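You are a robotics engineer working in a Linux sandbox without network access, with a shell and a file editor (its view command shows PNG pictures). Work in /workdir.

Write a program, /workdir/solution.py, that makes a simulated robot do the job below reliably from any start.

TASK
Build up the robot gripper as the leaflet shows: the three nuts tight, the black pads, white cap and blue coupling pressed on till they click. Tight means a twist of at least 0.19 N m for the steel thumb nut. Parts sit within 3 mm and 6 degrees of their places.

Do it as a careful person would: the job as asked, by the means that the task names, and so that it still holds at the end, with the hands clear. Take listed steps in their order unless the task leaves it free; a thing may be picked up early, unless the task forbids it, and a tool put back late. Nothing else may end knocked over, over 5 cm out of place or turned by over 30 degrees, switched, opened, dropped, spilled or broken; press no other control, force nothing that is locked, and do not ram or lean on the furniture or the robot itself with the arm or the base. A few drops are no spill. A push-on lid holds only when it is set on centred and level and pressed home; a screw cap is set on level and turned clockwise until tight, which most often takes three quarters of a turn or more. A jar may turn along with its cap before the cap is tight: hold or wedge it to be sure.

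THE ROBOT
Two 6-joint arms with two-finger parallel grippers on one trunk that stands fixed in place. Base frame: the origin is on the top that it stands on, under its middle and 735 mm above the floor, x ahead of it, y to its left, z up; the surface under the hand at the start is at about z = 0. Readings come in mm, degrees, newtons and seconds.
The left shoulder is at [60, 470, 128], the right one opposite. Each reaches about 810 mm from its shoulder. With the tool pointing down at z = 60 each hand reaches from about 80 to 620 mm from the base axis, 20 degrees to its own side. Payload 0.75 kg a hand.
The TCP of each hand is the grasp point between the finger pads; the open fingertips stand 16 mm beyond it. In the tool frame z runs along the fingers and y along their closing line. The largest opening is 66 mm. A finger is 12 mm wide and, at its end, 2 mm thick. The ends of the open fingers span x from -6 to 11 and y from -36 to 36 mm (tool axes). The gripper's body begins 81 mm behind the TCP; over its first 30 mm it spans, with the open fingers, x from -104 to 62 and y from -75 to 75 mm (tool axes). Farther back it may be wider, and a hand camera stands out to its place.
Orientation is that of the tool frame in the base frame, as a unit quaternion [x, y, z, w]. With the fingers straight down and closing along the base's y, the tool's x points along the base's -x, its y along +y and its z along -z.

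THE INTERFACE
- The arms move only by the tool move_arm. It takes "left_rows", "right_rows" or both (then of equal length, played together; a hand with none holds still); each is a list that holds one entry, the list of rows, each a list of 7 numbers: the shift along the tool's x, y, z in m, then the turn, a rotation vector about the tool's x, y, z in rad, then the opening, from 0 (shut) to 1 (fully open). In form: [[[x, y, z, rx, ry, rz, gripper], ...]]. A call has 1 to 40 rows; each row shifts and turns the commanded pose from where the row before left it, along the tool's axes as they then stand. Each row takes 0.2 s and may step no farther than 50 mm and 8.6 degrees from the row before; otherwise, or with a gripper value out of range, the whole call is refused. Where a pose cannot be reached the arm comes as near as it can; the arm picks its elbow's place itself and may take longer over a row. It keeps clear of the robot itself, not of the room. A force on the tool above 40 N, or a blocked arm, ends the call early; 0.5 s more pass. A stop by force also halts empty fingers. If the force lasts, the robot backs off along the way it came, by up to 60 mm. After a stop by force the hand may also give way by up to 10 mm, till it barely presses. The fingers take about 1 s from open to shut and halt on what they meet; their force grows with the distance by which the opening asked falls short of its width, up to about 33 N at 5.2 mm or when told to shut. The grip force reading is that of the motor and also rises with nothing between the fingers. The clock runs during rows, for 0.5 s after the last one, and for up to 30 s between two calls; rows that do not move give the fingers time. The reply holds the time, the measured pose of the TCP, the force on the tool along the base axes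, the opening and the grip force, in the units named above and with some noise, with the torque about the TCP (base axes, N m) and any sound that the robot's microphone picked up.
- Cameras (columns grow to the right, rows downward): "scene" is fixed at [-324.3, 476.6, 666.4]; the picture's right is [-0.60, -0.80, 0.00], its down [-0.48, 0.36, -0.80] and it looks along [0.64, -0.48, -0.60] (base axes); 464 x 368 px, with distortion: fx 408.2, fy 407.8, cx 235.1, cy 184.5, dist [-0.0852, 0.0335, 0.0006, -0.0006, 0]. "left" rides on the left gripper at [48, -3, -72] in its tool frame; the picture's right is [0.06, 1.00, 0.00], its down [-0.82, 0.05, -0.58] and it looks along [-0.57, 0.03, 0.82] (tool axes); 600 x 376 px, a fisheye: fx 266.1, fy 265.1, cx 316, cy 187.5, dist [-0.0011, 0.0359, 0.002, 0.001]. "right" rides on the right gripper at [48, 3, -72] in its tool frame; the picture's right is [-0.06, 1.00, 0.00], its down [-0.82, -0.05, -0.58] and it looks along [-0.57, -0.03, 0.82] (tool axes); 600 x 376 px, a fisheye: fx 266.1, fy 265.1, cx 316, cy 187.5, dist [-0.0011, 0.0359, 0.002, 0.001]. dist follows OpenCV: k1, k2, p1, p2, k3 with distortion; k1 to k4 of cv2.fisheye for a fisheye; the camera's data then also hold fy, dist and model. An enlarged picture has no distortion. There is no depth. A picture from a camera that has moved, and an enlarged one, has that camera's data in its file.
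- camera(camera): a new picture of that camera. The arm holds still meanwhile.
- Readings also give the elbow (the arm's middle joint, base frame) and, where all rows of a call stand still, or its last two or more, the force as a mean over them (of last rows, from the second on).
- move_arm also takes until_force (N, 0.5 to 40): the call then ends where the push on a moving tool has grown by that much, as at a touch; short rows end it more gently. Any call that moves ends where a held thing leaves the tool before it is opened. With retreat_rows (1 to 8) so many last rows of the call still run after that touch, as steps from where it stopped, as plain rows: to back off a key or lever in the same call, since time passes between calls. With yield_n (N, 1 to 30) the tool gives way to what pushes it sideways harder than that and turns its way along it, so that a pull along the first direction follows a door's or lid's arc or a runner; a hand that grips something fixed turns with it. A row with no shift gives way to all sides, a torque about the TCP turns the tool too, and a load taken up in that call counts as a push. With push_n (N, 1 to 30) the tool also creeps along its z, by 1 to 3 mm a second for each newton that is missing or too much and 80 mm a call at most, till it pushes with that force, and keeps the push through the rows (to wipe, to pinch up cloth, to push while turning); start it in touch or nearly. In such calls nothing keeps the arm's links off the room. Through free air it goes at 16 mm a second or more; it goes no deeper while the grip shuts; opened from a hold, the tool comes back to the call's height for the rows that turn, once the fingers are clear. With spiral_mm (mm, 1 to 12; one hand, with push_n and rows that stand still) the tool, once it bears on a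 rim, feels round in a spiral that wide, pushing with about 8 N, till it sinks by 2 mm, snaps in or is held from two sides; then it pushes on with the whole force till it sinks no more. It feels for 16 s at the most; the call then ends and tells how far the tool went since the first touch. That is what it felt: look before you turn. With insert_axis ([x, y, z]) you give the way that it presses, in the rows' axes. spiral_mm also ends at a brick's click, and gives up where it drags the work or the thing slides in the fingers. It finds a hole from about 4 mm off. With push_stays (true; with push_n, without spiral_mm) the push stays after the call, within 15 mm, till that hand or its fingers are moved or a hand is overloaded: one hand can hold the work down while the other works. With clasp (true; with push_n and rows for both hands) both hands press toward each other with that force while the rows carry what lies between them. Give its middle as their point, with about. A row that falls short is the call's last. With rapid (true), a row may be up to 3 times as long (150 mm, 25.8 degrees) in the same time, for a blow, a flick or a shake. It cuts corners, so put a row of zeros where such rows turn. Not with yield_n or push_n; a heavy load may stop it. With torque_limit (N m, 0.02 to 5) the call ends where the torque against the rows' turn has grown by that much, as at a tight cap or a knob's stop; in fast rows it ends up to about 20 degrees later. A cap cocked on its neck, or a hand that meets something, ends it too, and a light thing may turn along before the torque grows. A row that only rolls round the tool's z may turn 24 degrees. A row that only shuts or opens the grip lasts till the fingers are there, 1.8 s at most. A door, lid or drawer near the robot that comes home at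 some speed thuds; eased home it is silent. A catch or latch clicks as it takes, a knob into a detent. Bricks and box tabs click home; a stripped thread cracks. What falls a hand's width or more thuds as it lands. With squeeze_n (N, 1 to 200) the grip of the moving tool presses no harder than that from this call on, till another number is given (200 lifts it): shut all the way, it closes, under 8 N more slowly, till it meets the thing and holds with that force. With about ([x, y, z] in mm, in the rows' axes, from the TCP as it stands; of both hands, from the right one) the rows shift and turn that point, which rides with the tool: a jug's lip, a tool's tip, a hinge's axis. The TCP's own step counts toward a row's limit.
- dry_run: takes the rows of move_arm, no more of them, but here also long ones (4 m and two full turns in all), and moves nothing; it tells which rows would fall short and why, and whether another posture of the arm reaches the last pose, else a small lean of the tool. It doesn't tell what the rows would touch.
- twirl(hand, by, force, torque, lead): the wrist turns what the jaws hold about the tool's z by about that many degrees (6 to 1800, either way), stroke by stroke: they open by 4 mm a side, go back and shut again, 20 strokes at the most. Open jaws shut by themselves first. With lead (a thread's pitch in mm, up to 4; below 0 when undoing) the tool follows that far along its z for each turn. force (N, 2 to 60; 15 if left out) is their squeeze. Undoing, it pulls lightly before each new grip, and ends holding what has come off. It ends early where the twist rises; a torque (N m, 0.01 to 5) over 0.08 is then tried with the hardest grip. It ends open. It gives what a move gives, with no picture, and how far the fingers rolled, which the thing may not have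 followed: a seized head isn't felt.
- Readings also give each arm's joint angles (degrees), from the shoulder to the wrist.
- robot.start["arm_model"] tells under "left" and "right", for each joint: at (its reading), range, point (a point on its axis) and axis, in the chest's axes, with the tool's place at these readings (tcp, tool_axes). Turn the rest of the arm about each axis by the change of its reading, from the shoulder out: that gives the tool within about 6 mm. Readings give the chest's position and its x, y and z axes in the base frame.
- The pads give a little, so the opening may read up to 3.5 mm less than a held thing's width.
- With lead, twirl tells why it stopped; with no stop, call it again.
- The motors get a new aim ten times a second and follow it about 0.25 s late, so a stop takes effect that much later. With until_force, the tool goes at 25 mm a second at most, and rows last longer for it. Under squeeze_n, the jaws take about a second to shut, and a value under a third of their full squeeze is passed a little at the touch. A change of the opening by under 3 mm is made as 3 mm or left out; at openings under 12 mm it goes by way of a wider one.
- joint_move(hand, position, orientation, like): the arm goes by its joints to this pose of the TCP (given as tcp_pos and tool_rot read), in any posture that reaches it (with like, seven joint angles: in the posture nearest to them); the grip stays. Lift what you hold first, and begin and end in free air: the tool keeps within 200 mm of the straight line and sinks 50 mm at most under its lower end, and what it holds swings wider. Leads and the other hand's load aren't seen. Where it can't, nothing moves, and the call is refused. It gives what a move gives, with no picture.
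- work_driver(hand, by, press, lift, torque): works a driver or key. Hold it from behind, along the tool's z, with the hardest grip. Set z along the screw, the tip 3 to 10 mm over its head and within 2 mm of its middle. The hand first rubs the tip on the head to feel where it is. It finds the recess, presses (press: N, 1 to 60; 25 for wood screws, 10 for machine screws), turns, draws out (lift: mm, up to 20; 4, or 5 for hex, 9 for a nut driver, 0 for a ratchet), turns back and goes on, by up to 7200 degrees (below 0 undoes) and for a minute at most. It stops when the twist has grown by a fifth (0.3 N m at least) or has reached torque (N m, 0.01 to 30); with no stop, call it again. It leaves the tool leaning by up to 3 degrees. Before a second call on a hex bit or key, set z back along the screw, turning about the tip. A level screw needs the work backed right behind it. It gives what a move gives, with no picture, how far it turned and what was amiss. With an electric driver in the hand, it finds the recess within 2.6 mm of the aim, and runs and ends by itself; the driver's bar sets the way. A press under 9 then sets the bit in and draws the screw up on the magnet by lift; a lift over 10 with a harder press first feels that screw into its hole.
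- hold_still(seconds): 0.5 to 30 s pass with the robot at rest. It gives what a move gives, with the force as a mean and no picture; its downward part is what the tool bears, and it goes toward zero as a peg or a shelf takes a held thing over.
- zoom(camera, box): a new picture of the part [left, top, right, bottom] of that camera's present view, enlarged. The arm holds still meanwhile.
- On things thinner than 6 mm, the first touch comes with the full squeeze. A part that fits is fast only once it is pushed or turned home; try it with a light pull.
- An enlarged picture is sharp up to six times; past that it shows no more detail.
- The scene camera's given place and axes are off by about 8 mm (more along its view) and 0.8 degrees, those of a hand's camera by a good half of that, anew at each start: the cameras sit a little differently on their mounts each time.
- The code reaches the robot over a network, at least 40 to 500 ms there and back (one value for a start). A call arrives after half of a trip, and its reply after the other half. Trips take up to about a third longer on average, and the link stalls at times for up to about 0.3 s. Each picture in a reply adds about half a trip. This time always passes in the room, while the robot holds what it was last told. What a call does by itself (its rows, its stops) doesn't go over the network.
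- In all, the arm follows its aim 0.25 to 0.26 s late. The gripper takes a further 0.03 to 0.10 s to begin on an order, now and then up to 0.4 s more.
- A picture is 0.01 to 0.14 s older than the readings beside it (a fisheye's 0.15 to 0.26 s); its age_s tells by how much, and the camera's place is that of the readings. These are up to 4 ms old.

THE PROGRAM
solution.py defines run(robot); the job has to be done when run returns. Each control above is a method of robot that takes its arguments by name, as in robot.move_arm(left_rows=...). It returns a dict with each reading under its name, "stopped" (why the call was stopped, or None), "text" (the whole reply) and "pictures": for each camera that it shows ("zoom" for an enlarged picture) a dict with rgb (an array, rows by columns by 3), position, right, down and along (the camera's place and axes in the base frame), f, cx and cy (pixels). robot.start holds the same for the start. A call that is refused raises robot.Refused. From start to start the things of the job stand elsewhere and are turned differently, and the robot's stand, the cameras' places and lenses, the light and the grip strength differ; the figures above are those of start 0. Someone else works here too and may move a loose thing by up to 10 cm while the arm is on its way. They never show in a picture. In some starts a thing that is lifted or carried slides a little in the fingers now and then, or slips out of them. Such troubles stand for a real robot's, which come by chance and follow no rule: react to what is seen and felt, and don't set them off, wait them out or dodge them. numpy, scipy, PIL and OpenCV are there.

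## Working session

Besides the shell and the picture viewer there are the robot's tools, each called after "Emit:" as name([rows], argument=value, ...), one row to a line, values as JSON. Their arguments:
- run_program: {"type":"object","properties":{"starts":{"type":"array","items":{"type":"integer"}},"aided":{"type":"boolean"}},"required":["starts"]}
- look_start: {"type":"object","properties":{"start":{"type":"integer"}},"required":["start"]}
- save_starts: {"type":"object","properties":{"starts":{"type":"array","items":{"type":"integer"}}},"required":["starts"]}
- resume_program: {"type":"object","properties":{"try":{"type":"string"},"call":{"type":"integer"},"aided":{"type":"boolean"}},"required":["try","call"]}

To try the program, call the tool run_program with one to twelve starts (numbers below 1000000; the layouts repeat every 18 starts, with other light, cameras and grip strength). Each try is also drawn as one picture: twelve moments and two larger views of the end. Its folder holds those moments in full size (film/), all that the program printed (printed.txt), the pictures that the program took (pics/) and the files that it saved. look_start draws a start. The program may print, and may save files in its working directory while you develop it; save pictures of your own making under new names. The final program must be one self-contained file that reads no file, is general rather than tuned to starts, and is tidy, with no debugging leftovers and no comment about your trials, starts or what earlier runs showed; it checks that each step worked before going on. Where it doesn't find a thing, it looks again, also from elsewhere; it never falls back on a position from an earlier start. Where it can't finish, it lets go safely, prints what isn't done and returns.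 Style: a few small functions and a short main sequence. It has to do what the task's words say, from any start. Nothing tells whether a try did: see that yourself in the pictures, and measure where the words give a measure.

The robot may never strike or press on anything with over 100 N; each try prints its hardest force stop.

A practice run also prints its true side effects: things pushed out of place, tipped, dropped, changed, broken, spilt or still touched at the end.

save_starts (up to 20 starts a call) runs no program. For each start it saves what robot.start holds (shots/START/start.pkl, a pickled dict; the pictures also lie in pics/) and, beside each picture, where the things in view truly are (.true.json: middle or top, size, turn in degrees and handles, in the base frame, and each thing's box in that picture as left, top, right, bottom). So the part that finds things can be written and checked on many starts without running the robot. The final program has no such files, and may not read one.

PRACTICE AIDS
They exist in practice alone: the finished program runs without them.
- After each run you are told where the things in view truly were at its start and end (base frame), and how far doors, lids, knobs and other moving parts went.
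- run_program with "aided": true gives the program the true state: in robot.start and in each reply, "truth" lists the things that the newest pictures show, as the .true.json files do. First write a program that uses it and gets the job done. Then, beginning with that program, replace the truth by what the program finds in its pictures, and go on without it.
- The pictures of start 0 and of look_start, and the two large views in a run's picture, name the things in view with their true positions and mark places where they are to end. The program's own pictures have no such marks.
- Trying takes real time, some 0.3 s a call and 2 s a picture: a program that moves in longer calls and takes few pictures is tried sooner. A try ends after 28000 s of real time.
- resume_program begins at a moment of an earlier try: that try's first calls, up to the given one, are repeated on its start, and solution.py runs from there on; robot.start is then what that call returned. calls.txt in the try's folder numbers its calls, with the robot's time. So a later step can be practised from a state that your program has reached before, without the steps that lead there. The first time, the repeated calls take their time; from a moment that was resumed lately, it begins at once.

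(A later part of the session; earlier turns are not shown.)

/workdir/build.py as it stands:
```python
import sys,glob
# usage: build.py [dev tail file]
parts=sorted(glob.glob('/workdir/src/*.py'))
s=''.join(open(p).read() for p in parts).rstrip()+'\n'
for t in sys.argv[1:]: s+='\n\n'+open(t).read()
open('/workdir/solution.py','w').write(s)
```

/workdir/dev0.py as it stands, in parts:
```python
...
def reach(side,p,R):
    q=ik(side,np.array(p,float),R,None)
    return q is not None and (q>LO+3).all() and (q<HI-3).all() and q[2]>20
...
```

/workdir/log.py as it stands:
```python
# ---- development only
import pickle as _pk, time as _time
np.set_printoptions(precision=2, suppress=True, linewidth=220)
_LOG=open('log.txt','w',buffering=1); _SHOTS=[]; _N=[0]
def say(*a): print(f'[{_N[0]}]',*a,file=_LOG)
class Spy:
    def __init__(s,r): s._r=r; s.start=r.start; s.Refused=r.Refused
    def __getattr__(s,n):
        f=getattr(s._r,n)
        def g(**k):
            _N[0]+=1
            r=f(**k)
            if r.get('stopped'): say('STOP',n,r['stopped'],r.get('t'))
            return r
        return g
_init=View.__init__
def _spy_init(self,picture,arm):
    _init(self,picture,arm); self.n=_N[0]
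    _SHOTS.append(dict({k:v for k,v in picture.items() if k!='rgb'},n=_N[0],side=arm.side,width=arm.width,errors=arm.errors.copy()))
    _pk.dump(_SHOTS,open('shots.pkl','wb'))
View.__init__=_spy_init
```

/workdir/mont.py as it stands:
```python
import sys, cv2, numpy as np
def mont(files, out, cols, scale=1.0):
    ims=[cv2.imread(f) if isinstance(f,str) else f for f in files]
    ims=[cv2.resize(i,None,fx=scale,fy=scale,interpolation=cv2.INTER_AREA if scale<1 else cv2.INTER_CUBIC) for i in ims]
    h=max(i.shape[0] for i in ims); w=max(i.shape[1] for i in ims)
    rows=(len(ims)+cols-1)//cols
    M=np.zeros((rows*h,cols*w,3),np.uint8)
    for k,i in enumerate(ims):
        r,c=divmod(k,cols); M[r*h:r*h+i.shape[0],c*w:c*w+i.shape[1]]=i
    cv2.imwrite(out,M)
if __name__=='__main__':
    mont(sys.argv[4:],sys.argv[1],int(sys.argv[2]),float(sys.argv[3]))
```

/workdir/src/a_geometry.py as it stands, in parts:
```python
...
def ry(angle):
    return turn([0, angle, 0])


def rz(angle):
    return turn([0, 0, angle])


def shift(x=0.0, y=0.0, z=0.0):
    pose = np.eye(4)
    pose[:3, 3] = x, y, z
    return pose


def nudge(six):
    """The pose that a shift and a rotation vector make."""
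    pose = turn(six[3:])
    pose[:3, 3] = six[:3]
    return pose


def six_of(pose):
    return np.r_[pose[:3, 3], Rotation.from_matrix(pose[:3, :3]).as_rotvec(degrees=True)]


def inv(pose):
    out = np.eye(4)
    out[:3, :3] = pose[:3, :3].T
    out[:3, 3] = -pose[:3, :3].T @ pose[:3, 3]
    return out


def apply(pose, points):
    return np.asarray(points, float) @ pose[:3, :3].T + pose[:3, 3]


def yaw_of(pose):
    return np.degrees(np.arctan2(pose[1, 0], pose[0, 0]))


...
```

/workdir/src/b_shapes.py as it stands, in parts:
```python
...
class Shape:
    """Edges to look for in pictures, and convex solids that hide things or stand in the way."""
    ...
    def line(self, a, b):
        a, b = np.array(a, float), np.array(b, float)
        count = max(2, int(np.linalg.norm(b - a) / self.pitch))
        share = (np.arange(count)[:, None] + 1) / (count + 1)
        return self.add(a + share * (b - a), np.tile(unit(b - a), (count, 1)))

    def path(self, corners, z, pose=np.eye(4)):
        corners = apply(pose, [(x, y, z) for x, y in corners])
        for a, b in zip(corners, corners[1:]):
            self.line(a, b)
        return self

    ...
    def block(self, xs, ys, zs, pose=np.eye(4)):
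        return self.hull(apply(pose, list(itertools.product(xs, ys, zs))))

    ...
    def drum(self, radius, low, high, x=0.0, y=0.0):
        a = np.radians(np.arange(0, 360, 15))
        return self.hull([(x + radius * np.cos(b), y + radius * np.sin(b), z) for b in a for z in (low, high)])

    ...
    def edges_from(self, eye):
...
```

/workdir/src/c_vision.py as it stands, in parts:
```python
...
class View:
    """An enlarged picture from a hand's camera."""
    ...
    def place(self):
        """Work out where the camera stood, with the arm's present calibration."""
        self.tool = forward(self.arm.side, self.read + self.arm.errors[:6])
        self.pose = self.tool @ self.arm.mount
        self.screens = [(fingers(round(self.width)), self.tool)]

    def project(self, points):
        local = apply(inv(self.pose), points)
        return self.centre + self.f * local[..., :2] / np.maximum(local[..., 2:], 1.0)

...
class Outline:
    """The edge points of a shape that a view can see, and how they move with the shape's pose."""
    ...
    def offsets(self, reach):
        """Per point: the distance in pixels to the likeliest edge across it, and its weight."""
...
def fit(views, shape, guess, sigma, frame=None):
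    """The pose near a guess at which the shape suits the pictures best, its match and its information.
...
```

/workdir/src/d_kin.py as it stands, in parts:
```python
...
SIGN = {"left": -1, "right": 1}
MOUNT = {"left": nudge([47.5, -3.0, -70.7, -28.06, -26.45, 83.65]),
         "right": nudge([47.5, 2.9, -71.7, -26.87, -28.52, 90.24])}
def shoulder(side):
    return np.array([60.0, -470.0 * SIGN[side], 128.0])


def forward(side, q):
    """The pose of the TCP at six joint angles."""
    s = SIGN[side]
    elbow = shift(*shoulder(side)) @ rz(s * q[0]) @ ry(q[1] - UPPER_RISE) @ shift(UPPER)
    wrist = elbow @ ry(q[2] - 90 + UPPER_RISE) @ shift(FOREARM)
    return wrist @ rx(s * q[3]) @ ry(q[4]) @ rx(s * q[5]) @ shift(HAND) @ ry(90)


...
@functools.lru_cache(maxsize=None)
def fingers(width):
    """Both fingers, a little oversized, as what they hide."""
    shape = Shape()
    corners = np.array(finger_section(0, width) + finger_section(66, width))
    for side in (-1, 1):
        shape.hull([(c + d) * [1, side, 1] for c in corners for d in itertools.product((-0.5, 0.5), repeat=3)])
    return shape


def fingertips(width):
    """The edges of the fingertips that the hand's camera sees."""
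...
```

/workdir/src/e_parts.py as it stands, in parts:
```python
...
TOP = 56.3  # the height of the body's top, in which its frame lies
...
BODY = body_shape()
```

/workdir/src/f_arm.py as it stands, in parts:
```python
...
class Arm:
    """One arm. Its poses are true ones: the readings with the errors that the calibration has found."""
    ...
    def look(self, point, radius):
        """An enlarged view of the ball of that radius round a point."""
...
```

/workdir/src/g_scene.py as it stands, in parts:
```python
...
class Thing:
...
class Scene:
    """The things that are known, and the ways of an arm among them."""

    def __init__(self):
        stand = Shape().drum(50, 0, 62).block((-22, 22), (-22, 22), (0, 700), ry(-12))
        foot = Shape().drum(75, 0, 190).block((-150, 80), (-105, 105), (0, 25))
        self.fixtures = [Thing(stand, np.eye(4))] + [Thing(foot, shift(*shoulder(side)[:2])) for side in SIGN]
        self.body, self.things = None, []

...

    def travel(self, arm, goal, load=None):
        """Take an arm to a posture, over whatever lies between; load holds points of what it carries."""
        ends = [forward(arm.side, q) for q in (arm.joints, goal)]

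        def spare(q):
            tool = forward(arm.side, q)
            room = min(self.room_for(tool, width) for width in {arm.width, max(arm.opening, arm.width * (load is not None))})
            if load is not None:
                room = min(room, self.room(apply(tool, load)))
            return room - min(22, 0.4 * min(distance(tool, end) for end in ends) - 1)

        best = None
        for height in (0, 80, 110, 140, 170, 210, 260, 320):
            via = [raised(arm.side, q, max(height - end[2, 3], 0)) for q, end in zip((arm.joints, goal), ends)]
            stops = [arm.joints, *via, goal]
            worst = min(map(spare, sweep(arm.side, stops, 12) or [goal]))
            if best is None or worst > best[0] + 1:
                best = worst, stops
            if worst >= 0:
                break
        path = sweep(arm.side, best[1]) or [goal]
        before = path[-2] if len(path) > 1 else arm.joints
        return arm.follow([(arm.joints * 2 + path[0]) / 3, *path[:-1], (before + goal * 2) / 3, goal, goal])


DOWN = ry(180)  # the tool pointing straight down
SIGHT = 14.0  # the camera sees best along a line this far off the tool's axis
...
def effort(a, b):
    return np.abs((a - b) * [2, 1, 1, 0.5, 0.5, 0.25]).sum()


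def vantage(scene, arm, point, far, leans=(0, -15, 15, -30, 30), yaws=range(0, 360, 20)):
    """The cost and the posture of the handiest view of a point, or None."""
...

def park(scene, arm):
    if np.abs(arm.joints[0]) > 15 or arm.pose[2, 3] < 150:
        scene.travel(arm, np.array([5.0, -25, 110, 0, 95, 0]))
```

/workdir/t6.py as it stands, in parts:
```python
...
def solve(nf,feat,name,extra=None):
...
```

```bash
cd /workdir; cat runs/011_start0/log.txt; ls runs/011_start0/pics | head -12; python3 mont.py v/a.png 6 0.43 runs/011_start0/pics/*zoom.png
```

```text
[4] right [  90. -430.    0.] [  6.14 -48.22 120.67   7.07 119.98  29.01] [-0.84 -0.66  0.02 -0.14 -0.11 -1.51] 10.5
[6] right [ 270. -430.    0.] [  2.22 -14.4   98.78   5.54 108.53  23.39] [-0.43  0.79  0.92 -0.15 -0.23 -0.19] 13.6
[8] right [ 450. -430.    0.] [  2.96  -7.77  92.13   4.1   82.25 162.88] [ 0.3   0.76 -0.86 -0.32  0.74  0.42] 19.3
[10] right [ 450. -260.    0.] [ 22.52   4.01  78.39   8.48  86.44 142.82] [ 0.16 -0.22  0.32 -0.59 -0.33  0.18] 22.2
[12] right [ 270. -260.    0.] [ 35.81  -0.7   84.18   8.55 107.76  37.62] [ 0.   -0.19 -0.4   0.06  0.12 -0.02] 27.3
[14] right [  90. -260.    0.] [ 70.54 -16.03 100.3    7.42 107.71  32.06] [ 0.95 -0.33  0.17 -0.83  0.2   0.74] 30.4
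[16] right [ 90. -90.   0.] [ 75.13  -3.47  87.4   12.65  90.02 115.8 ] [-0.22  0.82  0.13  0.15 -0.13 -0.3 ] 34.4
[18] right [270. -90.   0.] [ 57.54   0.68  82.53   5.33  83.84 157.57] [-0.54  0.25 -0.21  0.36  0.05 -0.17] 37.7
[20] right [450. -90.   0.] [ 42.05  25.71  46.77   4.29  94.16 162.86] [ 0.   -0.24  0.54  0.39 -0.04  0.24] 40.5
[23] left [ 90. 380.   0.] [ 23.53 -49.45 120.9   13.74 114.26  68.57] [ 1.57 -0.74  0.25 -0.26 -0.36  1.33] 48.9
[25] left [270. 380.   0.] [ 15.97 -38.15 116.02   5.65  89.3  156.54] [-0.68  1.08  0.31  0.13  0.1  -0.44] 53.5
[27] left [450. 380.   0.] [  7.38  -4.98  88.92   7.53  84.25 147.4 ] [-0.12  0.28 -0.49  0.44  0.37 -0.2 ] 56.4
[29] left [450. 230.   0.] [ 26.59   6.53  74.95   7.67  86.79 146.95] [ 0.69 -0.18  0.25 -0.98  0.13  0.35] 59.3
[31] left [270. 230.   0.] [ 39.52   2.97  79.52   9.32 108.17  41.6 ] [-0.14  0.35 -0.72  0.16  0.12 -0.  ] 64.5
[33] left [ 90. 230.   0.] [ 72.4  -10.67  94.95   7.81 107.45  33.98] [ 0.61 -0.23  0.41 -0.61 -0.52  0.62] 67.5
[35] left [90. 70.  0.] [ 78.73  -3.75  87.53   9.21  85.66 138.88] [ 0.07  0.62 -0.12 -0.11  0.27  0.12] 72.0
[37] left [270.  70.   0.] [ 59.17   4.04  78.17   4.96  84.69 159.28] [-0.4  -0.15  0.42  0.43 -0.09 -0.58] 74.8
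[39] left [450.  70.   0.] [ 43.81  30.35  38.77   3.9   97.4  164.77] [-0.59  0.78 -1.4   0.51  0.94 -0.07] 77.6
000_left.json
000_left.png
000_right.json
000_right.png
000_scene.json
000_scene.png
005_zoom.json
005_zoom.png
008_zoom.json
008_zoom.png
011_zoom.json
011_zoom.png
```

View /workdir/v/a.png

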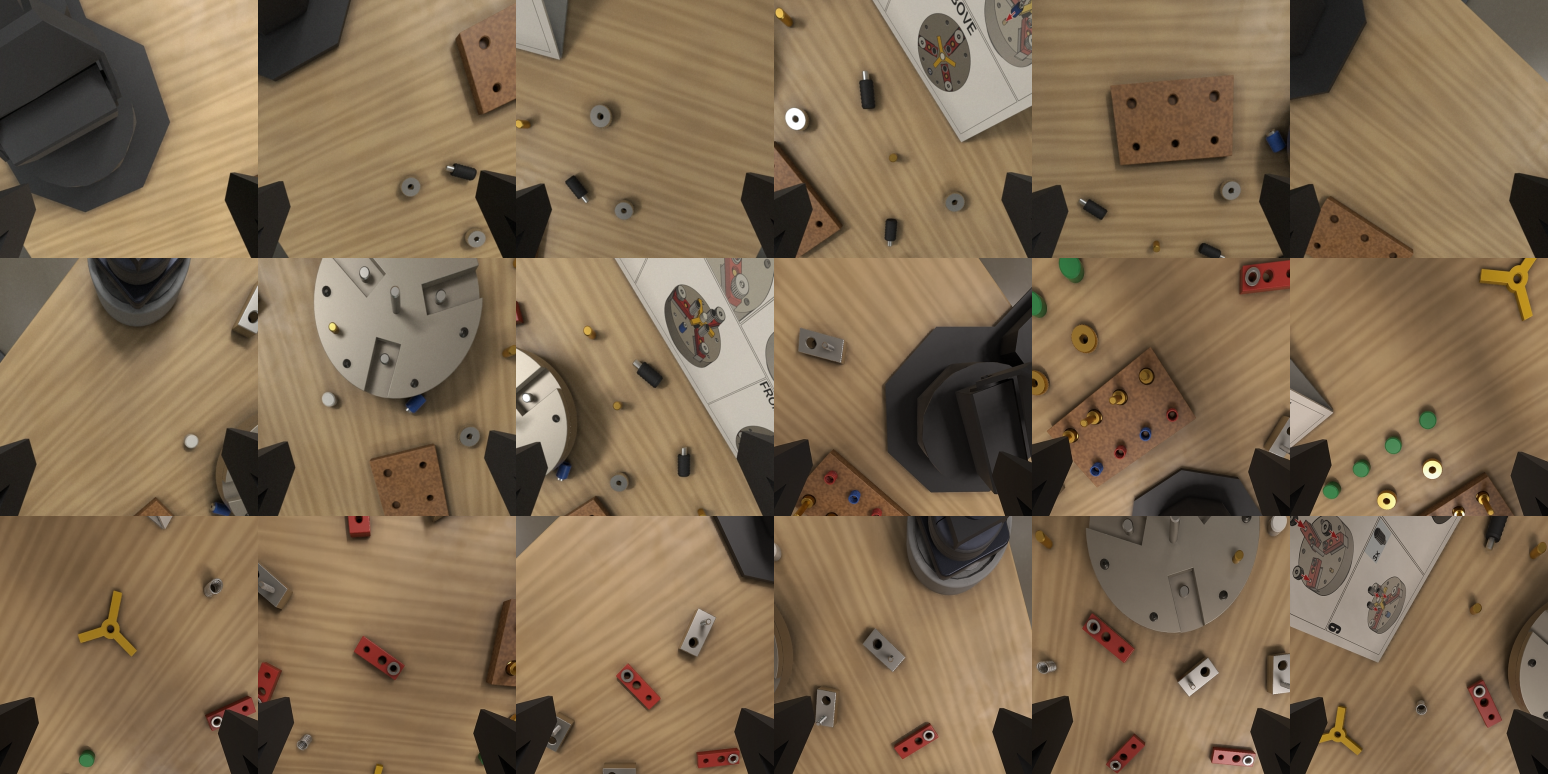

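```bash
cd /workdir && cat > devlib.py <<'E'
import pickle, sys, time, json, glob, os, re
for _f in sorted(glob.glob('/workdir/src/*.py')): exec(compile(open(_f).read(),_f,'exec'))
np.set_printoptions(precision=2, suppress=True, linewidth=200)
from mont import mont
_old=open('/workdir/devlib_old.py').read()
exec(_old[_old.index('def campose'):_old.index('def fingers')]); exec(_old[_old.index('def calib_shape'):_old.index('def cal_of')])
class FakeArm:
    mount=Arm.mount
    def __init__(s,side,errors=None,width=66): s.side=side; s.errors=np.zeros(12) if errors is None else errors; s.width=width
def rundir(run):
    return glob.glob(f'/workdir/runs/{run}')[0]
def views_of(run,shared=False,only=None):
    d=rundir(run); S=pickle.load(open(d+'/shots.pkl','rb')); files={int(os.path.basename(f).split('_')[0]):f for f in glob.glob(d+'/pics/*zoom.png')}
    order=sorted(files); arms={s:FakeArm(s) for s in SIGN}; out=[]
    for s,k in zip(S,order):
        if only is not None and s['n'] not in only: continue
        s['rgb']=cv2.imread(files[k])[:,:,::-1].copy()
        a=arms[s['side']] if shared else FakeArm(s['side'],s['errors']); a.width=s['width']
        v=View(s,a); v.n=s['n']; out.append(v)
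    return (out,arms) if shared else out
def truth(start):
    d={}
    for c in('scene','left','right'):
        t=json.load(open(f'/workdir/shots/{start%18}/pics/000_{c}.true.json')); t=t['things'] if 'things' in t else t
        for x in t: d[(x['name'],tuple(x['centre']))]=x
    return list(d.values())
E
git --version 2>/dev/null; cat > devlib_old.py <<'E'
def campose(c):
    T=np.eye(4); T[:3,:3]=Rotation.from_matrix(np.array([c['right'],c['down'],c['along']]).T).as_matrix(); T[:3,3]=c['position']; return T
def toolpose(r,side):
    T=np.eye(4); T[:3,:3]=Rotation.from_quat(r[side+'_tool_rot']).as_matrix(); T[:3,3]=r[side+'_tcp_pos']; return T
def load(run):
    P=pickle.load(open(f'/workdir/runs/{run}/pics.pkl','rb'))
    for k,v in P.items(): v['rgb']=cv2.imread(f'/workdir/runs/{run}/{k}.png')[:,:,::-1].copy()
    return P
def draw(view,items,scale=1,im=None):
    im=view.rgb[:,:,::-1].copy() if im is None else im
    if scale!=1: im=cv2.resize(im,None,fx=scale,fy=scale,interpolation=cv2.INTER_CUBIC)
    for shape,pose,col in items:
        o=Outline(view,shape,pose)
        for u,v in (o.pixels+0.5)*scale-0.5: cv2.circle(im,(int(round(u*8)),int(round(v*8))),6,col,-1,cv2.LINE_AA,3)
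    return im
def fingers(): pass
def calib_shape(fn,p,free,obs,iters=4,reach=(4,3,2.5,2.5,2.5,2.5,2.5),psig=None):
    """obs: list of [views, pose, guess, sigma]"""
    p=dict(p); p0=dict(p)
    for it in range(iters):
        S=fn(p); Sd=[fn(dict(p,**{k:p[k]+1e-4})) for k in free]
        H=np.eye(len(free))*1.0; g=np.array([(p0[k]-p[k]) for k in free])*1.0; parts=[]; allr=[]
        for ob in obs:
            views,pose,guess,sig=ob
            A=[];B=[];r=[];w=[]
            for v in views:
                o=Outline(v,S,pose)
                if len(o.points)<6: continue
                d,ww=o.offsets(reach[it]); eye=apply(inv(pose),v.pose[:3,3])
                cols=[]
                for s in Sd:
                    q=s.edges_from(eye)[0]
                    cols.append(((v.project(apply(pose,q[o.seen]))-o.pixels)*o.normals).sum(1)/1e-4 if len(q)==len(o.seen) else np.zeros(len(d)))
                A.append(np.einsum('ni,nij->nj',o.normals,o.motion)); B.append(np.array(cols).T); r.append(d); w.append(ww/(1+(d/(reach[it]*0.5))**2)**2)
            A,B,r,w=map(np.concatenate,(A,B,r,w)); allr.append(r[w>0.3])
            pr=np.diag(1/np.array(sig,float)**2)
            Haa=A.T@(A*w[:,None])+pr; Hab=A.T@(B*w[:,None]); ga=A.T@(w*r)-pr@six_of(inv(guess)@pose)
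            H+=B.T@(B*w[:,None])-Hab.T@np.linalg.solve(Haa,Hab); g+=B.T@(w*r)-Hab.T@np.linalg.solve(Haa,ga)
            parts.append((Haa,Hab,ga))
        dp=np.linalg.solve(H,g)
        for k,x in zip(free,dp): p[k]+=x
        for ob,(Haa,Hab,ga) in zip(obs,parts): ob[1]=ob[1]@nudge(np.linalg.solve(Haa,ga-Hab@dp))
    print('rms',np.concatenate(allr).std(),{k:round(float(v),2) for k,v in p.items()})
    return p
def plot(panels,cols,out='v/a.png',w=300,h=220):
    ims=[]
    for title,series in panels:
        im=np.full((h,w,3),255,np.uint8); X=np.concatenate([s[0] for s in series]); Y=np.concatenate([s[1] for s in series])
        x0,x1,y0,y1=X.min(),X.max()+1e-9,Y.min(),Y.max()+1e-9
        f=lambda x,y:(int(10+(x-x0)/(x1-x0)*(w-20)),int(h-10-(y-y0)/(y1-y0)*(h-35)))
        if y0<0<y1: cv2.line(im,f(x0,0),f(x1,0),(200,200,200))
        for s,c in zip(series,[(0,0,255),(255,0,0),(0,160,0),(0,0,0),(200,0,200),(0,160,200)]*3):
            pts=[f(x,y) for x,y in zip(s[0],s[1])]
            if len(s)<3: cv2.polylines(im,[np.array(pts)],False,c)
            for p in pts: cv2.circle(im,p,2,c,-1)
        cv2.putText(im,f'{title} x{x0:.1f}:{x1:.1f} y{y0:.2f}:{y1:.2f}',(3,14),0,0.42,(0,0,0)); cv2.rectangle(im,(0,0),(w,h),0); ims.append(im)
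    mont(ims,out,cols)
def cal_of(start): pass
E
cat > t13.py <<'E'
exec(open('devlib.py').read())
V=views_of('011_start0'); ims=[]
for v in [V[i] for i in (3,7,8,10,16,17)]:
    t=np.log(cv2.GaussianBlur(v.rgb.astype(np.float32),(0,0),1.5)+6)
    a=t[...,0]-t[...,1]; b=t[...,1]-t[...,2]
    print(np.median(a),np.median(b))
    ims.append(np.dstack([np.clip(128-(b-0.4)*300,0,255),0*a+128,np.clip(128+(a-0.22)*600,0,255)]).astype(np.uint8))
mont(ims,'v/a.png',3,0.7)
print(json.load(open('shots/0/pics/000_left.true.json')).keys())
E
python3 t13.py
```

```text
0.16384268 0.28143406
0.14819217 0.25481224
0.1523931 0.26604366
0.20844245 0.30357862
0.19143915 0.2696116
0.1980586 0.28397274
dict_keys(['time_s', 'things'])
```

View /workdir/v/a.png

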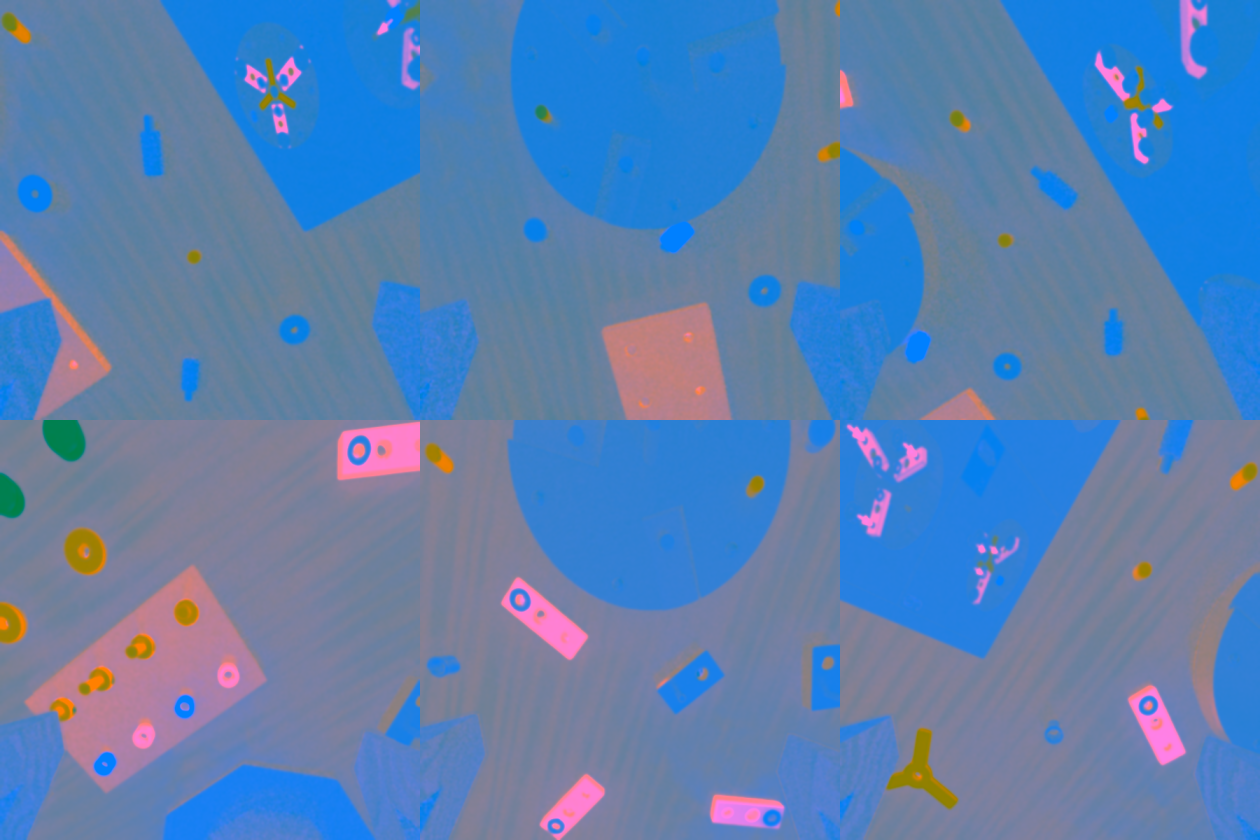

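```bash
cd /workdir && cat > src/h_calib.py <<'E'
# ---------------------------------------------------------------- colours

WOOD, GREY, GOLD, RED, BLUE, CORK, OTHER, HIDDEN = range(8)


def hues(view):
    """Per pixel: how red and how yellow it is, whatever its brightness."""
    tone = np.log(cv2.GaussianBlur(view.rgb.astype(np.float32), (0, 0), 1.3) + 6)
    return tone[..., :2] - tone[..., 1:]


def silhouette(view, solids, grow=0):
    """The pixels that (shape, pose) pairs cover."""
    mask = np.zeros(view.rgb.shape[:2], np.uint8)
    for shape, pose in solids:
        for corners in shape.corners:
            local = apply(inv(view.pose) @ pose, corners)
            if local[:, 2].min() > 1:
                pixels = (view.centre + view.f * local[:, :2] / local[:, 2:]).clip(-3e4, 3e4)
                cv2.fillConvexPoly(mask, cv2.convexHull(pixels.astype(np.int32)), 1)
    return cv2.dilate(mask, cv2.getStructuringElement(cv2.MORPH_ELLIPSE, (2 * grow + 1,) * 2)) > 0


def learn_wood(arm, views):
    """The table's hue in this arm's camera is the commonest warm one."""
    found = np.vstack([hues(view)[::8, ::8].reshape(-1, 2) for view in views if view.arm is arm])
    arm.wood = np.median(found[found.sum(1) > np.percentile(found.sum(1), 25)], axis=0)


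def colours(view):
    """Per pixel: its colour, told from the table's."""
    if "colours" not in view.cache:
        off = hues(view) - view.arm.wood
        hidden = silhouette(view, view.screens[:1], 6)
        plain = (np.abs(off).max(2) < 0.07) & ~hidden
        if plain.mean() > 0.1:
            off -= np.median(off[plain], axis=0)
        red, yellow = off[..., 0], off[..., 1]
        view.cache["colours"] = np.select(
            [hidden, red > 0.3 + np.maximum(yellow, 0), (red < -0.25) & (yellow > -0.1), yellow > 0.16,
             red + yellow < -0.75, 0.6 * red + yellow < -0.14, (red > 0.1) & (yellow > -0.05)],
            [HIDDEN, RED, OTHER, GOLD, BLUE, GREY, CORK], WOOD).astype(np.uint8)
    return view.cache["colours"]


CELL = 4.0
GRID = np.stack(np.meshgrid(np.arange(-60, 700, CELL), np.arange(-600, 600, CELL), indexing="ij"), -1)


def colours_at(views, height):
    """Per view and per cell of the grid at that height: the colour seen there."""
    points = np.dstack([GRID, np.full(GRID.shape[:2], height)])
    return np.array([cv2.remap(colours(view), view.project(points).astype(np.float32), None, cv2.INTER_NEAREST,
                               borderValue=HIDDEN) for view in views])


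# ---------------------------------------------------------------- the body, and calibrating on it

def find_body(scene, views):
    """Look for a grey disc with table round it, and fit the body there."""
    seen = colours_at(views, TOP)
    grey = ((seen == GREY).sum(0) / np.maximum((seen != HIDDEN).sum(0), 1)).astype(np.float32)
    radius = np.hypot(*np.mgrid[-30:31, -30:31]) * CELL
    disc, ring = radius < 72, (radius > 92) & (radius < 115)
    score = cv2.filter2D(grey, -1, disc / disc.sum() - ring / ring.sum()) + 1e-3 * (seen != HIDDEN).any(0)
    for thing in scene.fixtures:
        score[np.linalg.norm(GRID - thing.pose[:2, 3], axis=2) < 150] = -1
    middle = np.r_[GRID.reshape(-1, 2)[score.argmax()], TOP]
    scene.body = Thing(BODY, shift(*middle))
    scene.things.append(scene.body)
    for arm in sorted(scene.arms, key=lambda arm: arm is not views[-1].arm):
        for far in (230, 280):
            way = vantage(scene, arm, middle, far)
            if way:
                scene.go(arm, way[1])
                view = arm.look(middle, 105)
                tries = [fit([view], BODY, shift(*middle) @ rz(yaw), [12, 12, 8, 2, 2, 12]) for yaw in range(0, 120, 30)]
                pose = max(tries, key=lambda t: t[1])[0]
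                pose, score = max((fit([view], BODY, pose @ rz(yaw), [1] * 6) for yaw in (0, 120, 240)), key=lambda t: t[1])[:2]
                if score > 0.6:
                    scene.body.pose = shift(*pose[:2, 3], TOP) @ rz(yaw_of(pose))
                    return True
    scene.things.remove(scene.body)
    return False


ERROR_SIZES = np.array([1.0, 0.5, 0.5, 2.5, 2.0, 2.0, 4, 4, 8, 0.6, 0.6, 0.6])
SIGHTINGS = ((0, 0, 200), (70, 25, 170), (140, 0, 170), (140, -35, 200), (50, -35, 170), (-50, -35, 200),
             (-140, -30, 170), (-140, 10, 220), (-70, 25, 190), (0, 20, 160))  # heading, lean, distance


def adjust(scene, sightings):
    """Find the arms' errors and the body's pose that make all sightings of the body agree."""
    def misfit(x):
        body = inv(shift(*x[:3]) @ rz(x[3]))
        errors = dict(zip(scene.arms, x[4:].reshape(2, 12)))
        gaps = [six_of(body @ forward(arm.side, read + errors[arm][:6]) @ MOUNT[arm.side] @ nudge(errors[arm][6:]) @ seen)
                * [3, 3, 3, 7, 7, 7] for arm, read, seen in sightings]
        return np.r_[np.ravel(gaps), (x[2] - TOP) / 0.5, x[4:] / np.tile(ERROR_SIZES, 2)]

    x = np.r_[scene.body.pose[:3, 3], yaw_of(scene.body.pose), np.ravel([arm.errors for arm in scene.arms])]
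    x = least_squares(misfit, least_squares(misfit, x, max_nfev=4).x, loss="soft_l1", f_scale=2, max_nfev=6).x
    scene.body.pose = shift(*x[:3]) @ rz(x[3])
    for arm, errors in zip(scene.arms, x[4:].reshape(2, 12)):
        arm.errors = errors


def calibrate(scene):
    """Let each hand's camera look at the body from all round; tells whether both have seen enough of it."""
    sightings = []
    for arm in sorted(scene.arms, key=lambda arm: arm is not scene.busy):
        count = 0
        for heading, lean, far in SIGHTINGS:
            middle = scene.body.pose[:3, 3]
            outward = np.degrees(np.arctan2(*(middle - shoulder(arm.side))[1::-1]))
            way = vantage(scene, arm, middle, far, [lean, lean * 0.7, lean - 12], outward + heading + np.array([0, -15, 15]))
            if way:
                scene.go(arm, way[1])
                view = arm.look(middle, 90)
                sigma = np.array([10, 10, 10, 2.5, 2.5, 2.5]) / (1, 1.5, 2, 3, 4)[min(count, 4)]
                pose, score, _ = max((fit([view], BODY, scene.body.pose, sigma * k) for k in (0.4, 1)), key=lambda t: t[1])
                say('calib', arm.side, heading, lean, six_of(inv(scene.body.pose) @ pose), round(score, 2))  # DEV
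                if score > 0.65:
                    count += 1
                    sightings.append((arm, view.read, inv(view.pose) @ pose))
                    adjust(scene, sightings)
        say('errors', arm.side, arm.errors, six_of(scene.body.pose))  # DEV
        if count < 4:
            return False
    return True


def survey(scene, offset=0.0):
    """Views of the whole table within reach, from above."""
    views = []
    for arm in sorted(scene.arms, key=lambda arm: arm is not scene.busy):
        spots = ((290, 420), (470, 420), (480, 250), (280, 255), (100, 260), (110, 85), (280, 85), (450, 80))
        for x, y in spots[::-1 if scene.busy is arm else 1]:
            point = np.array([x + offset, offset / 2 - SIGN[arm.side] * y, 0])
            way = vantage(scene, arm, point, 350)
            if way:
                scene.go(arm, way[1])
                views.append(arm.look(point, 150))
    return views


E
python3 - <<'E'
s=open('/workdir/src/g_scene.py').read()
s=s.replace('''    def __init__(self):
        stand''','''    def __init__(self, arms):
        stand''').replace("self.body, self.things = None, []","self.arms, self.busy, self.body, self.things = arms, None, None, []")
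s=s.replace('''foot = Shape().drum(75, 0, 190).block((-150, 80), (-105, 105), (0, 25))''','''foot = Shape().drum(78, 0, 190).drum(112, 0, 22)''')
s=s.replace('''    def travel(self''','''    def go(self, arm, goal, load=None):
        """Take an arm to a posture, with the other one parked out of its way."""
        for other in self.arms:
            if other is not arm and effort(other.joints, PARKED) > 30:
                self.travel(other, PARKED)
        self.busy = arm
        return self.travel(arm, goal, load)

    def travel(self''')
s=s[:s.index("def park(")]
s=s.replace("DOWN = ry(180)","PARKED = np.array([5.0, -25, 110, 0, 95, 0])\nDOWN = ry(180)")
open('/workdir/src/g_scene.py','w').write(s)
s=open('/workdir/build.py').read()
s=s.replace("for t in sys","if len(sys.argv)==1: s=''.join(l for l in s.splitlines(True) if '# DEV' not in l)\nfor t in sys")
open('/workdir/build.py','w').write(s)
s=open('/workdir/devlib.py').read()
s=s.replace("class FakeArm","say=print\nclass FakeArm").replace("FakeArm(s['side'],s['errors']); a.width","FakeArm(s['side'],s['errors']); a.wood=s.get('wood'); a.width")
open('/workdir/devlib.py','w').write(s)
s=open('/workdir/log.py').read()
s=s.replace("errors=arm.errors.copy()","errors=arm.errors.copy(),wood=getattr(arm,'wood',None)")
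open('/workdir/log.py','w').write(s)
E
cat > x1.py <<'E'
def run(robot):
    robot=Spy(robot); scene=Scene([Arm(robot,s) for s in SIGN])
    views=survey(scene)
    for a in scene.arms: learn_wood(a,views)
    say('body',find_body(scene,views),six_of(scene.body.pose))
    say('calibrated',calibrate(scene))
    _pk.dump(dict(body=scene.body.pose,errors={a.side:a.errors for a in scene.arms},nsurvey=len(views)),open('cal.pkl','wb'))
E
cat > t13.py <<'E'
exec(open('devlib.py').read())
V,arms=views_of('011_start0',True); ims=[]
for a in arms.values(): learn_wood(a,V); print(a.wood)
PAL=np.array([(90,130,160),(255,255,255),(0,220,255),(0,0,255),(255,0,0),(120,60,120),(0,200,0),(0,0,0)],np.uint8)
mont([PAL[colours(v)] for v in V],'v/a.png',6,0.43)
E
python3 t13.py; python3 build.py log.py x1.py
```

```text
[0.21 0.31]
[0.17 0.3 ]
```

View /workdir/v/a.png

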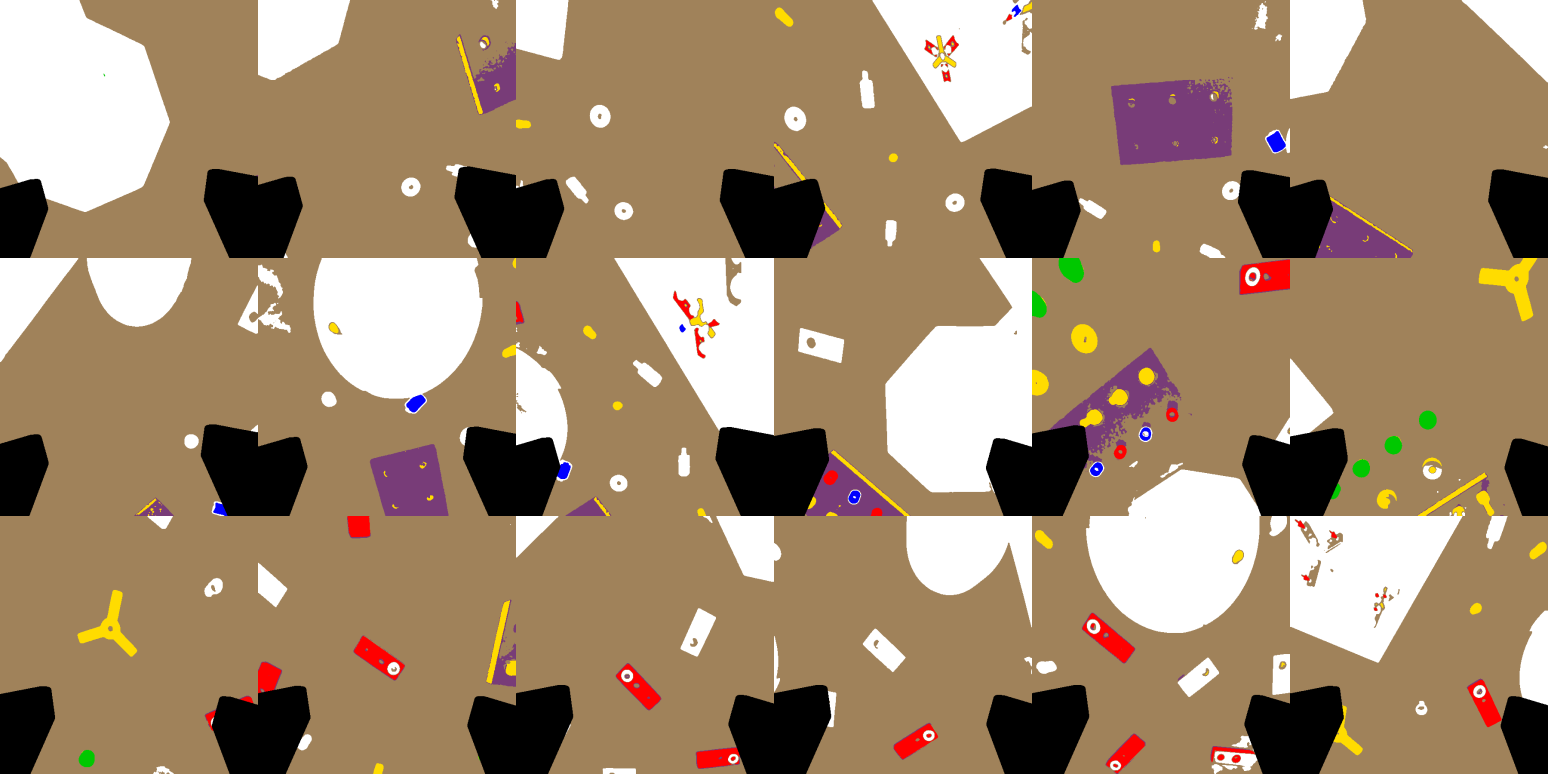

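Emit:
run_program(starts=[0,5])

```text
start 0: the program ran to its end; ended at 156 s after 69 calls; force stops 0; side effects: none; picture: runs/012_start0/film.png
truly, at the start (base frame, mm): base jaw middle [220.0, 97.0, 24.0], turned 54.0 degrees; brass dowel middle [421.0, 1.0, 11.0], turned -7.0 degrees; gripper finger middle [338.0, 81.0, 8.0], turned 155.0 degrees; base jaw middle [118.0, 67.0, 24.0], turned 112.0 degrees; brass dowel middle [414.0, -269.0, 11.0], turned 69.0 degrees; gripper finger middle [134.0, 195.0, 8.0], turned 8.0 degrees; base jaw middle [123.0, 291.0, 24.0], turned 121.0 degrees; brass dowel middle [401.0, -82.0, 11.0], turned -19.0 degrees; gripper finger middle [289.0, 229.0, 8.0], turned -119.0 degrees; ejector spring middle [406.0, 132.0, 13.0], turned 19.0 degrees; ejector star middle [482.0, 225.0, 4.0], turned 20.0 degrees; steel thumb nut middle [342.0, -416.0, 8.0], turned 156.0 degrees; grip pad middle [432.0, -189.0, 8.0], turned 59.0 degrees; steel thumb nut middle [448.0, -361.0, 8.0], turned 74.0 degrees; grip pad middle [351.0, -350.0, 8.0], turned -129.0 degrees; steel thumb nut middle [343.0, -165.0, 8.0], turned 56.0 degrees
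truly, at the end (base frame, mm): base jaw middle [220.0, 97.0, 24.0], turned 54.0 degrees; brass dowel middle [421.0, 1.0, 11.0], turned -7.0 degrees; gripper finger middle [338.0, 81.0, 8.0], turned 155.0 degrees; base jaw middle [118.0, 67.0, 24.0], turned 112.0 degrees; brass dowel middle [414.0, -269.0, 11.0], turned 69.0 degrees; gripper finger middle [134.0, 195.0, 8.0], turned 8.0 degrees; base jaw middle [123.0, 291.0, 24.0], turned 121.0 degrees; brass dowel middle [401.0, -82.0, 11.0], turned -19.0 degrees; gripper finger middle [289.0, 229.0, 8.0], turned -119.0 degrees; ejector spring middle [406.0, 132.0, 13.0], turned 19.0 degrees; ejector star middle [482.0, 225.0, 4.0], turned 20.0 degrees; steel thumb nut middle [342.0, -416.0, 8.0], turned 156.0 degrees; grip pad middle [432.0, -189.0, 8.0], turned 59.0 degrees; steel thumb nut middle [448.0, -361.0, 8.0], turned 74.0 degrees; grip pad middle [351.0, -350.0, 8.0], turned -129.0 degrees; steel thumb nut middle [343.0, -165.0, 8.0], turned 56.0 degrees

start 5: the program ran to its end; ended at 151 s after 67 calls; force stops 0; side effects: none; picture: runs/012_start5/film.png
truly, at the start (base frame, mm): base jaw middle [142.0, 28.0, 24.0], turned 176.0 degrees; brass dowel middle [385.0, -291.0, 11.0], turned 96.0 degrees; gripper finger middle [92.0, 180.0, 8.0], turned -68.0 degrees; base jaw middle [369.0, 75.0, 24.0], turned 7.0 degrees; brass dowel middle [428.0, -84.0, 11.0], turned 178.0 degrees; gripper finger middle [305.0, 195.0, 8.0], turned -176.0 degrees; base jaw middle [361.0, 254.0, 24.0], turned -34.0 degrees; brass dowel middle [184.0, -128.0, 11.0], turned -149.0 degrees; gripper finger middle [263.0, 271.0, 8.0], turned 163.0 degrees; ejector spring middle [224.0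, 139.0, 13.0], turned 137.0 degrees; ejector star middle [397.0, 153.0, 4.0], turned 3.0 degrees; steel thumb nut middle [110.0, -331.0, 8.0], turned -62.0 degrees; grip pad middle [190.0, -227.0, 8.0], turned -150.0 degrees; steel thumb nut middle [419.0, -36.0, 8.0], turned -50.0 degrees; grip pad middle [367.0, -189.0, 8.0], turned -18.0 degrees; steel thumb nut middle [333.0, -345.0, 8.0], turned 158.0 degrees
truly, at the end (base frame, mm): base jaw middle [142.0, 28.0, 24.0], turned 176.0 degrees; brass dowel middle [385.0, -291.0, 11.0], turned 96.0 degrees; gripper finger middle [92.0, 180.0, 8.0], turned -68.0 degrees; base jaw middle [369.0, 75.0, 24.0], turned 7.0 degrees; brass dowel middle [428.0, -84.0, 11.0], turned 178.0 degrees; gripper finger middle [305.0, 195.0, 8.0], turned -176.0 degrees; base jaw middle [361.0, 254.0, 24.0], turned -34.0 degrees; brass dowel middle [184.0, -128.0, 11.0], turned -149.0 degrees; gripper finger middle [263.0, 271.0, 8.0], turned 163.0 degrees; ejector spring middle [224.0, 139.0, 13.0], turned 137.0 degrees; ejector star middle [397.0, 153.0, 4.0], turned 3.0 degrees; steel thumb nut middle [110.0, -331.0, 8.0], turned -62.0 degrees; grip pad middle [190.0, -227.0, 8.0], turned -150.0 degrees; steel thumb nut middle [419.0, -36.0, 8.0], turned -50.0 degrees; grip pad middle [367.0, -189.0, 8.0], turned -18.0 degrees; steel thumb nut middle [333.0, -345.0, 8.0], turned 158.0 degrees
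```

```bash
cd /workdir; cat runs/012_start0/log.txt runs/012_start5/log.txt; cat > t14.py <<'E'
exec(open('devlib.py').read())
for run in sys.argv[1:]:
    V,arms=views_of(run,True); C=pickle.load(open(rundir(run)+'/cal.pkl','rb'))
    for s,a in arms.items():
        a.errors=C['errors'][s]; out=[]
        for v in V[C['nsurvey']:]:
            if v.arm is a:
                v.place(); v.screens=[]; T,m,_=fit([v],fingertips(66),v.tool,[1,1,1.5,.05,.05,.5]); out.append(np.r_[six_of(inv(v.tool)@T),m])
        print(run,s,np.median(out,0),np.std(out,0))
E
python3 t14.py 012_start0 012_start5;  python3 -c "
import pickle,numpy as np; np.set_printoptions(precision=2,suppress=True,linewidth=200); x=pickle.load(open('cal3.pkl','rb'))[0]; print(x[:3],x[3:15],x[15:27],x[81:])"
```

```text
[36] body True [289.51 -20.61  56.3    0.     0.     1.21]
[38] calib right 0 0 [-3.35 -3.07  8.74 -1.29 -2.68  0.03] 0.9
[40] calib right 70 25 [ 1.62 -1.65 -0.83 -0.97  0.31  0.26] 0.84
[42] calib right 140 0 [ 0.29 -0.24 -0.39 -0.76  0.22 -0.2 ] 0.87
[44] calib right 140 -35 [-0.12  0.5   0.73 -0.77  0.38  0.33] 0.88
[46] calib right 50 -35 [ 0.63  0.33  0.55  0.17  0.06 -0.17] 0.93
[48] calib right -50 -35 [-0.5   0.32 -0.18 -0.24 -0.41 -0.16] 0.87
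[50] calib right -140 -30 [ 0.13  0.09 -0.19 -0.18 -0.11 -0.09] 0.85
[52] calib right -140 10 [ 0.2   1.01  0.7  -0.01 -0.04 -0.11] 0.86
[54] calib right -70 25 [ 0.62  0.02  0.82 -0.05 -0.07 -0.11] 0.91
[54] errors right [-0.   -0.16 -0.13  2.79  0.05  0.77 -1.38 -1.3  12.02  0.24 -0.04  0.08] [277.   -13.68  56.48   0.     0.     0.72]
[57] calib left 0 0 [ 3.34 -6.88  6.18 -0.18  0.76 -2.3 ] 0.88
[59] calib left 70 25 [ 3.31 -2.32  1.57 -0.87  0.13  0.57] 0.88
[61] calib left 140 0 [-0.61  0.7  -0.58  0.51 -0.46  0.05] 0.88
[63] calib left 50 -35 [ 0.14 -0.22 -0.05  0.2  -0.17  0.19] 0.86
[65] calib left -50 -35 [-1.01 -0.68  0.58  0.05  0.23 -0.06] 0.86
[67] calib left -140 -30 [-0.04 -0.08  0.29  0.29 -0.17 -0.02] 0.91
[69] calib left -140 10 [-0.6   0.26 -0.8   0.18 -0.12 -0.  ] 0.87
[69] errors left [ 0.1   0.01 -0.32 -0.8   0.45  1.28  1.42 -4.32  7.01 -0.25  0.21 -0.02] [285.07 -17.99  56.65   0.     0.    -0.01]
[69] calibrated True
[36] body True [276.93 -18.14  56.3    0.     0.     0.44]
[38] calib right 0 0 [ 3.69 -6.98  9.28  0.84  0.76  0.1 ] 0.88
[40] calib right 70 25 [ 2.99  6.22  1.08 -0.58  0.13 -0.05] 0.83
[42] calib right 140 0 [-0.48 -0.01 -0.28 -0.2   0.46 -0.04] 0.88
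[44] calib right 140 -35 [0.33 0.48 0.34 0.13 0.19 0.14] 0.87
[46] calib right 50 -35 [-0.03  0.16  0.39  0.07  0.19 -0.09] 0.91
[48] calib right -50 -35 [-0.16 -0.03  0.26  0.01 -0.02 -0.06] 0.84
[50] calib right -140 -30 [ 0.06 -0.4   0.08  0.32  0.04  0.02] 0.88
[52] calib right -140 10 [ 0.26  0.68 -0.19  0.16  0.11 -0.11] 0.86
[54] calib right -70 25 [-0.28  0.09 -0.09  0.1   0.2  -0.08] 0.91
[54] errors right [-0.    0.28 -0.06 -1.1   0.03  0.8   4.1   0.59  8.88  0.02 -0.13 -0.08] [287.19 -21.61  56.55   0.     0.    -0.36]
[57] calib left 70 25 [  5.79  -2.85 -11.17   1.79  -3.     1.71] 0.85
[59] calib left 140 0 [-2.91  2.48  1.61  0.51 -0.97 -0.18] 0.82
[61] calib left 50 -35 [ 1.85 -0.25  0.32  0.57 -0.91  0.19] 0.83
[63] calib left -50 -35 [-0.18 -0.16  0.1   0.55  0.04 -0.05] 0.85
[65] calib left -140 -30 [ 0.26 -0.11 -0.04  0.21  0.12 -0.12] 0.88
[67] calib left -140 10 [-0.63 -0.09 -0.44  0.18 -0.14  0.  ] 0.84
[67] errors left [-1.67 -0.5  -0.12  3.76  1.52 -1.3   0.72 -4.85  2.56  0.05  0.34  0.37] [285.19 -21.11  56.89   0.     0.     0.29]
[67] calibrated True
012_start0 left [-0.11 -0.12  0.19 -0.    0.    0.06  0.9 ] [0.05 0.03 0.08 0.   0.   0.05 0.03]
012_start0 right [-0.14  0.04 -0.7  -0.    0.    0.19  0.94] [0.18 0.01 0.02 0.   0.   0.03 0.03]
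012_start5 left [-0.11 -0.19  0.68 -0.    0.    0.13  0.95] [0.16 0.01 0.03 0.   0.   0.03 0.04]
012_start5 right [-0.15  0.1  -0.52  0.    0.   -0.07  0.91] [0.02 0.01 0.01 0.   0.   0.02 0.01]
[284.4  -18.07  -0.03] [-0.97 -0.39 -0.13  2.78  0.06  0.51 -1.47 -1.33 12.68  0.35  0.01  0.14] [ 0.17 -0.36 -0.22 -0.81  0.32  1.21  1.27 -4.36  8.59 -0.01  0.28 -0.08] [56.52 -0.4   0.03  0.32  0.29  0.22  0.2   0.03 -0.02 -0.01]
```

```bash
cd /workdir && python3 - <<'E'
s=open('src/h_calib.py').read()
s=s.replace('''def adjust(scene, sightings):
    """Find the arms' errors and the body's pose that make all sightings of the body agree."""''','''def adjust(scene, sightings, tips):
    """Find the arms' errors and the body's pose that suit all sightings of the body and of the fingertips."""''')
s=s.replace('''        return np.r_[np.ravel(gaps)''','''        gaps += [six_of(MOUNT[arm.side] @ nudge(errors[arm][6:]) @ seen) * [3, 3, 3, 0, 0, 2] for arm, seen in tips]
        return np.r_[np.ravel(gaps)''')
s=s.replace("    sightings = []\n","    sightings, tips = [], []\n")
s=s.replace('''                    adjust(scene, sightings)
''','''                    view.screens = []
                    pose, score, _ = fit([view], fingertips(view.width), view.tool, [1, 1, 1.5, 0.05, 0.05, 0.5])
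                    if count > 3 and score > 0.75:
                        tips.append((arm, inv(view.pose) @ pose))
                    adjust(scene, sightings, tips)
''')
open('src/h_calib.py','w').write(s)
E
python3 build.py log.py x1.py
```

```text
(no output)
```

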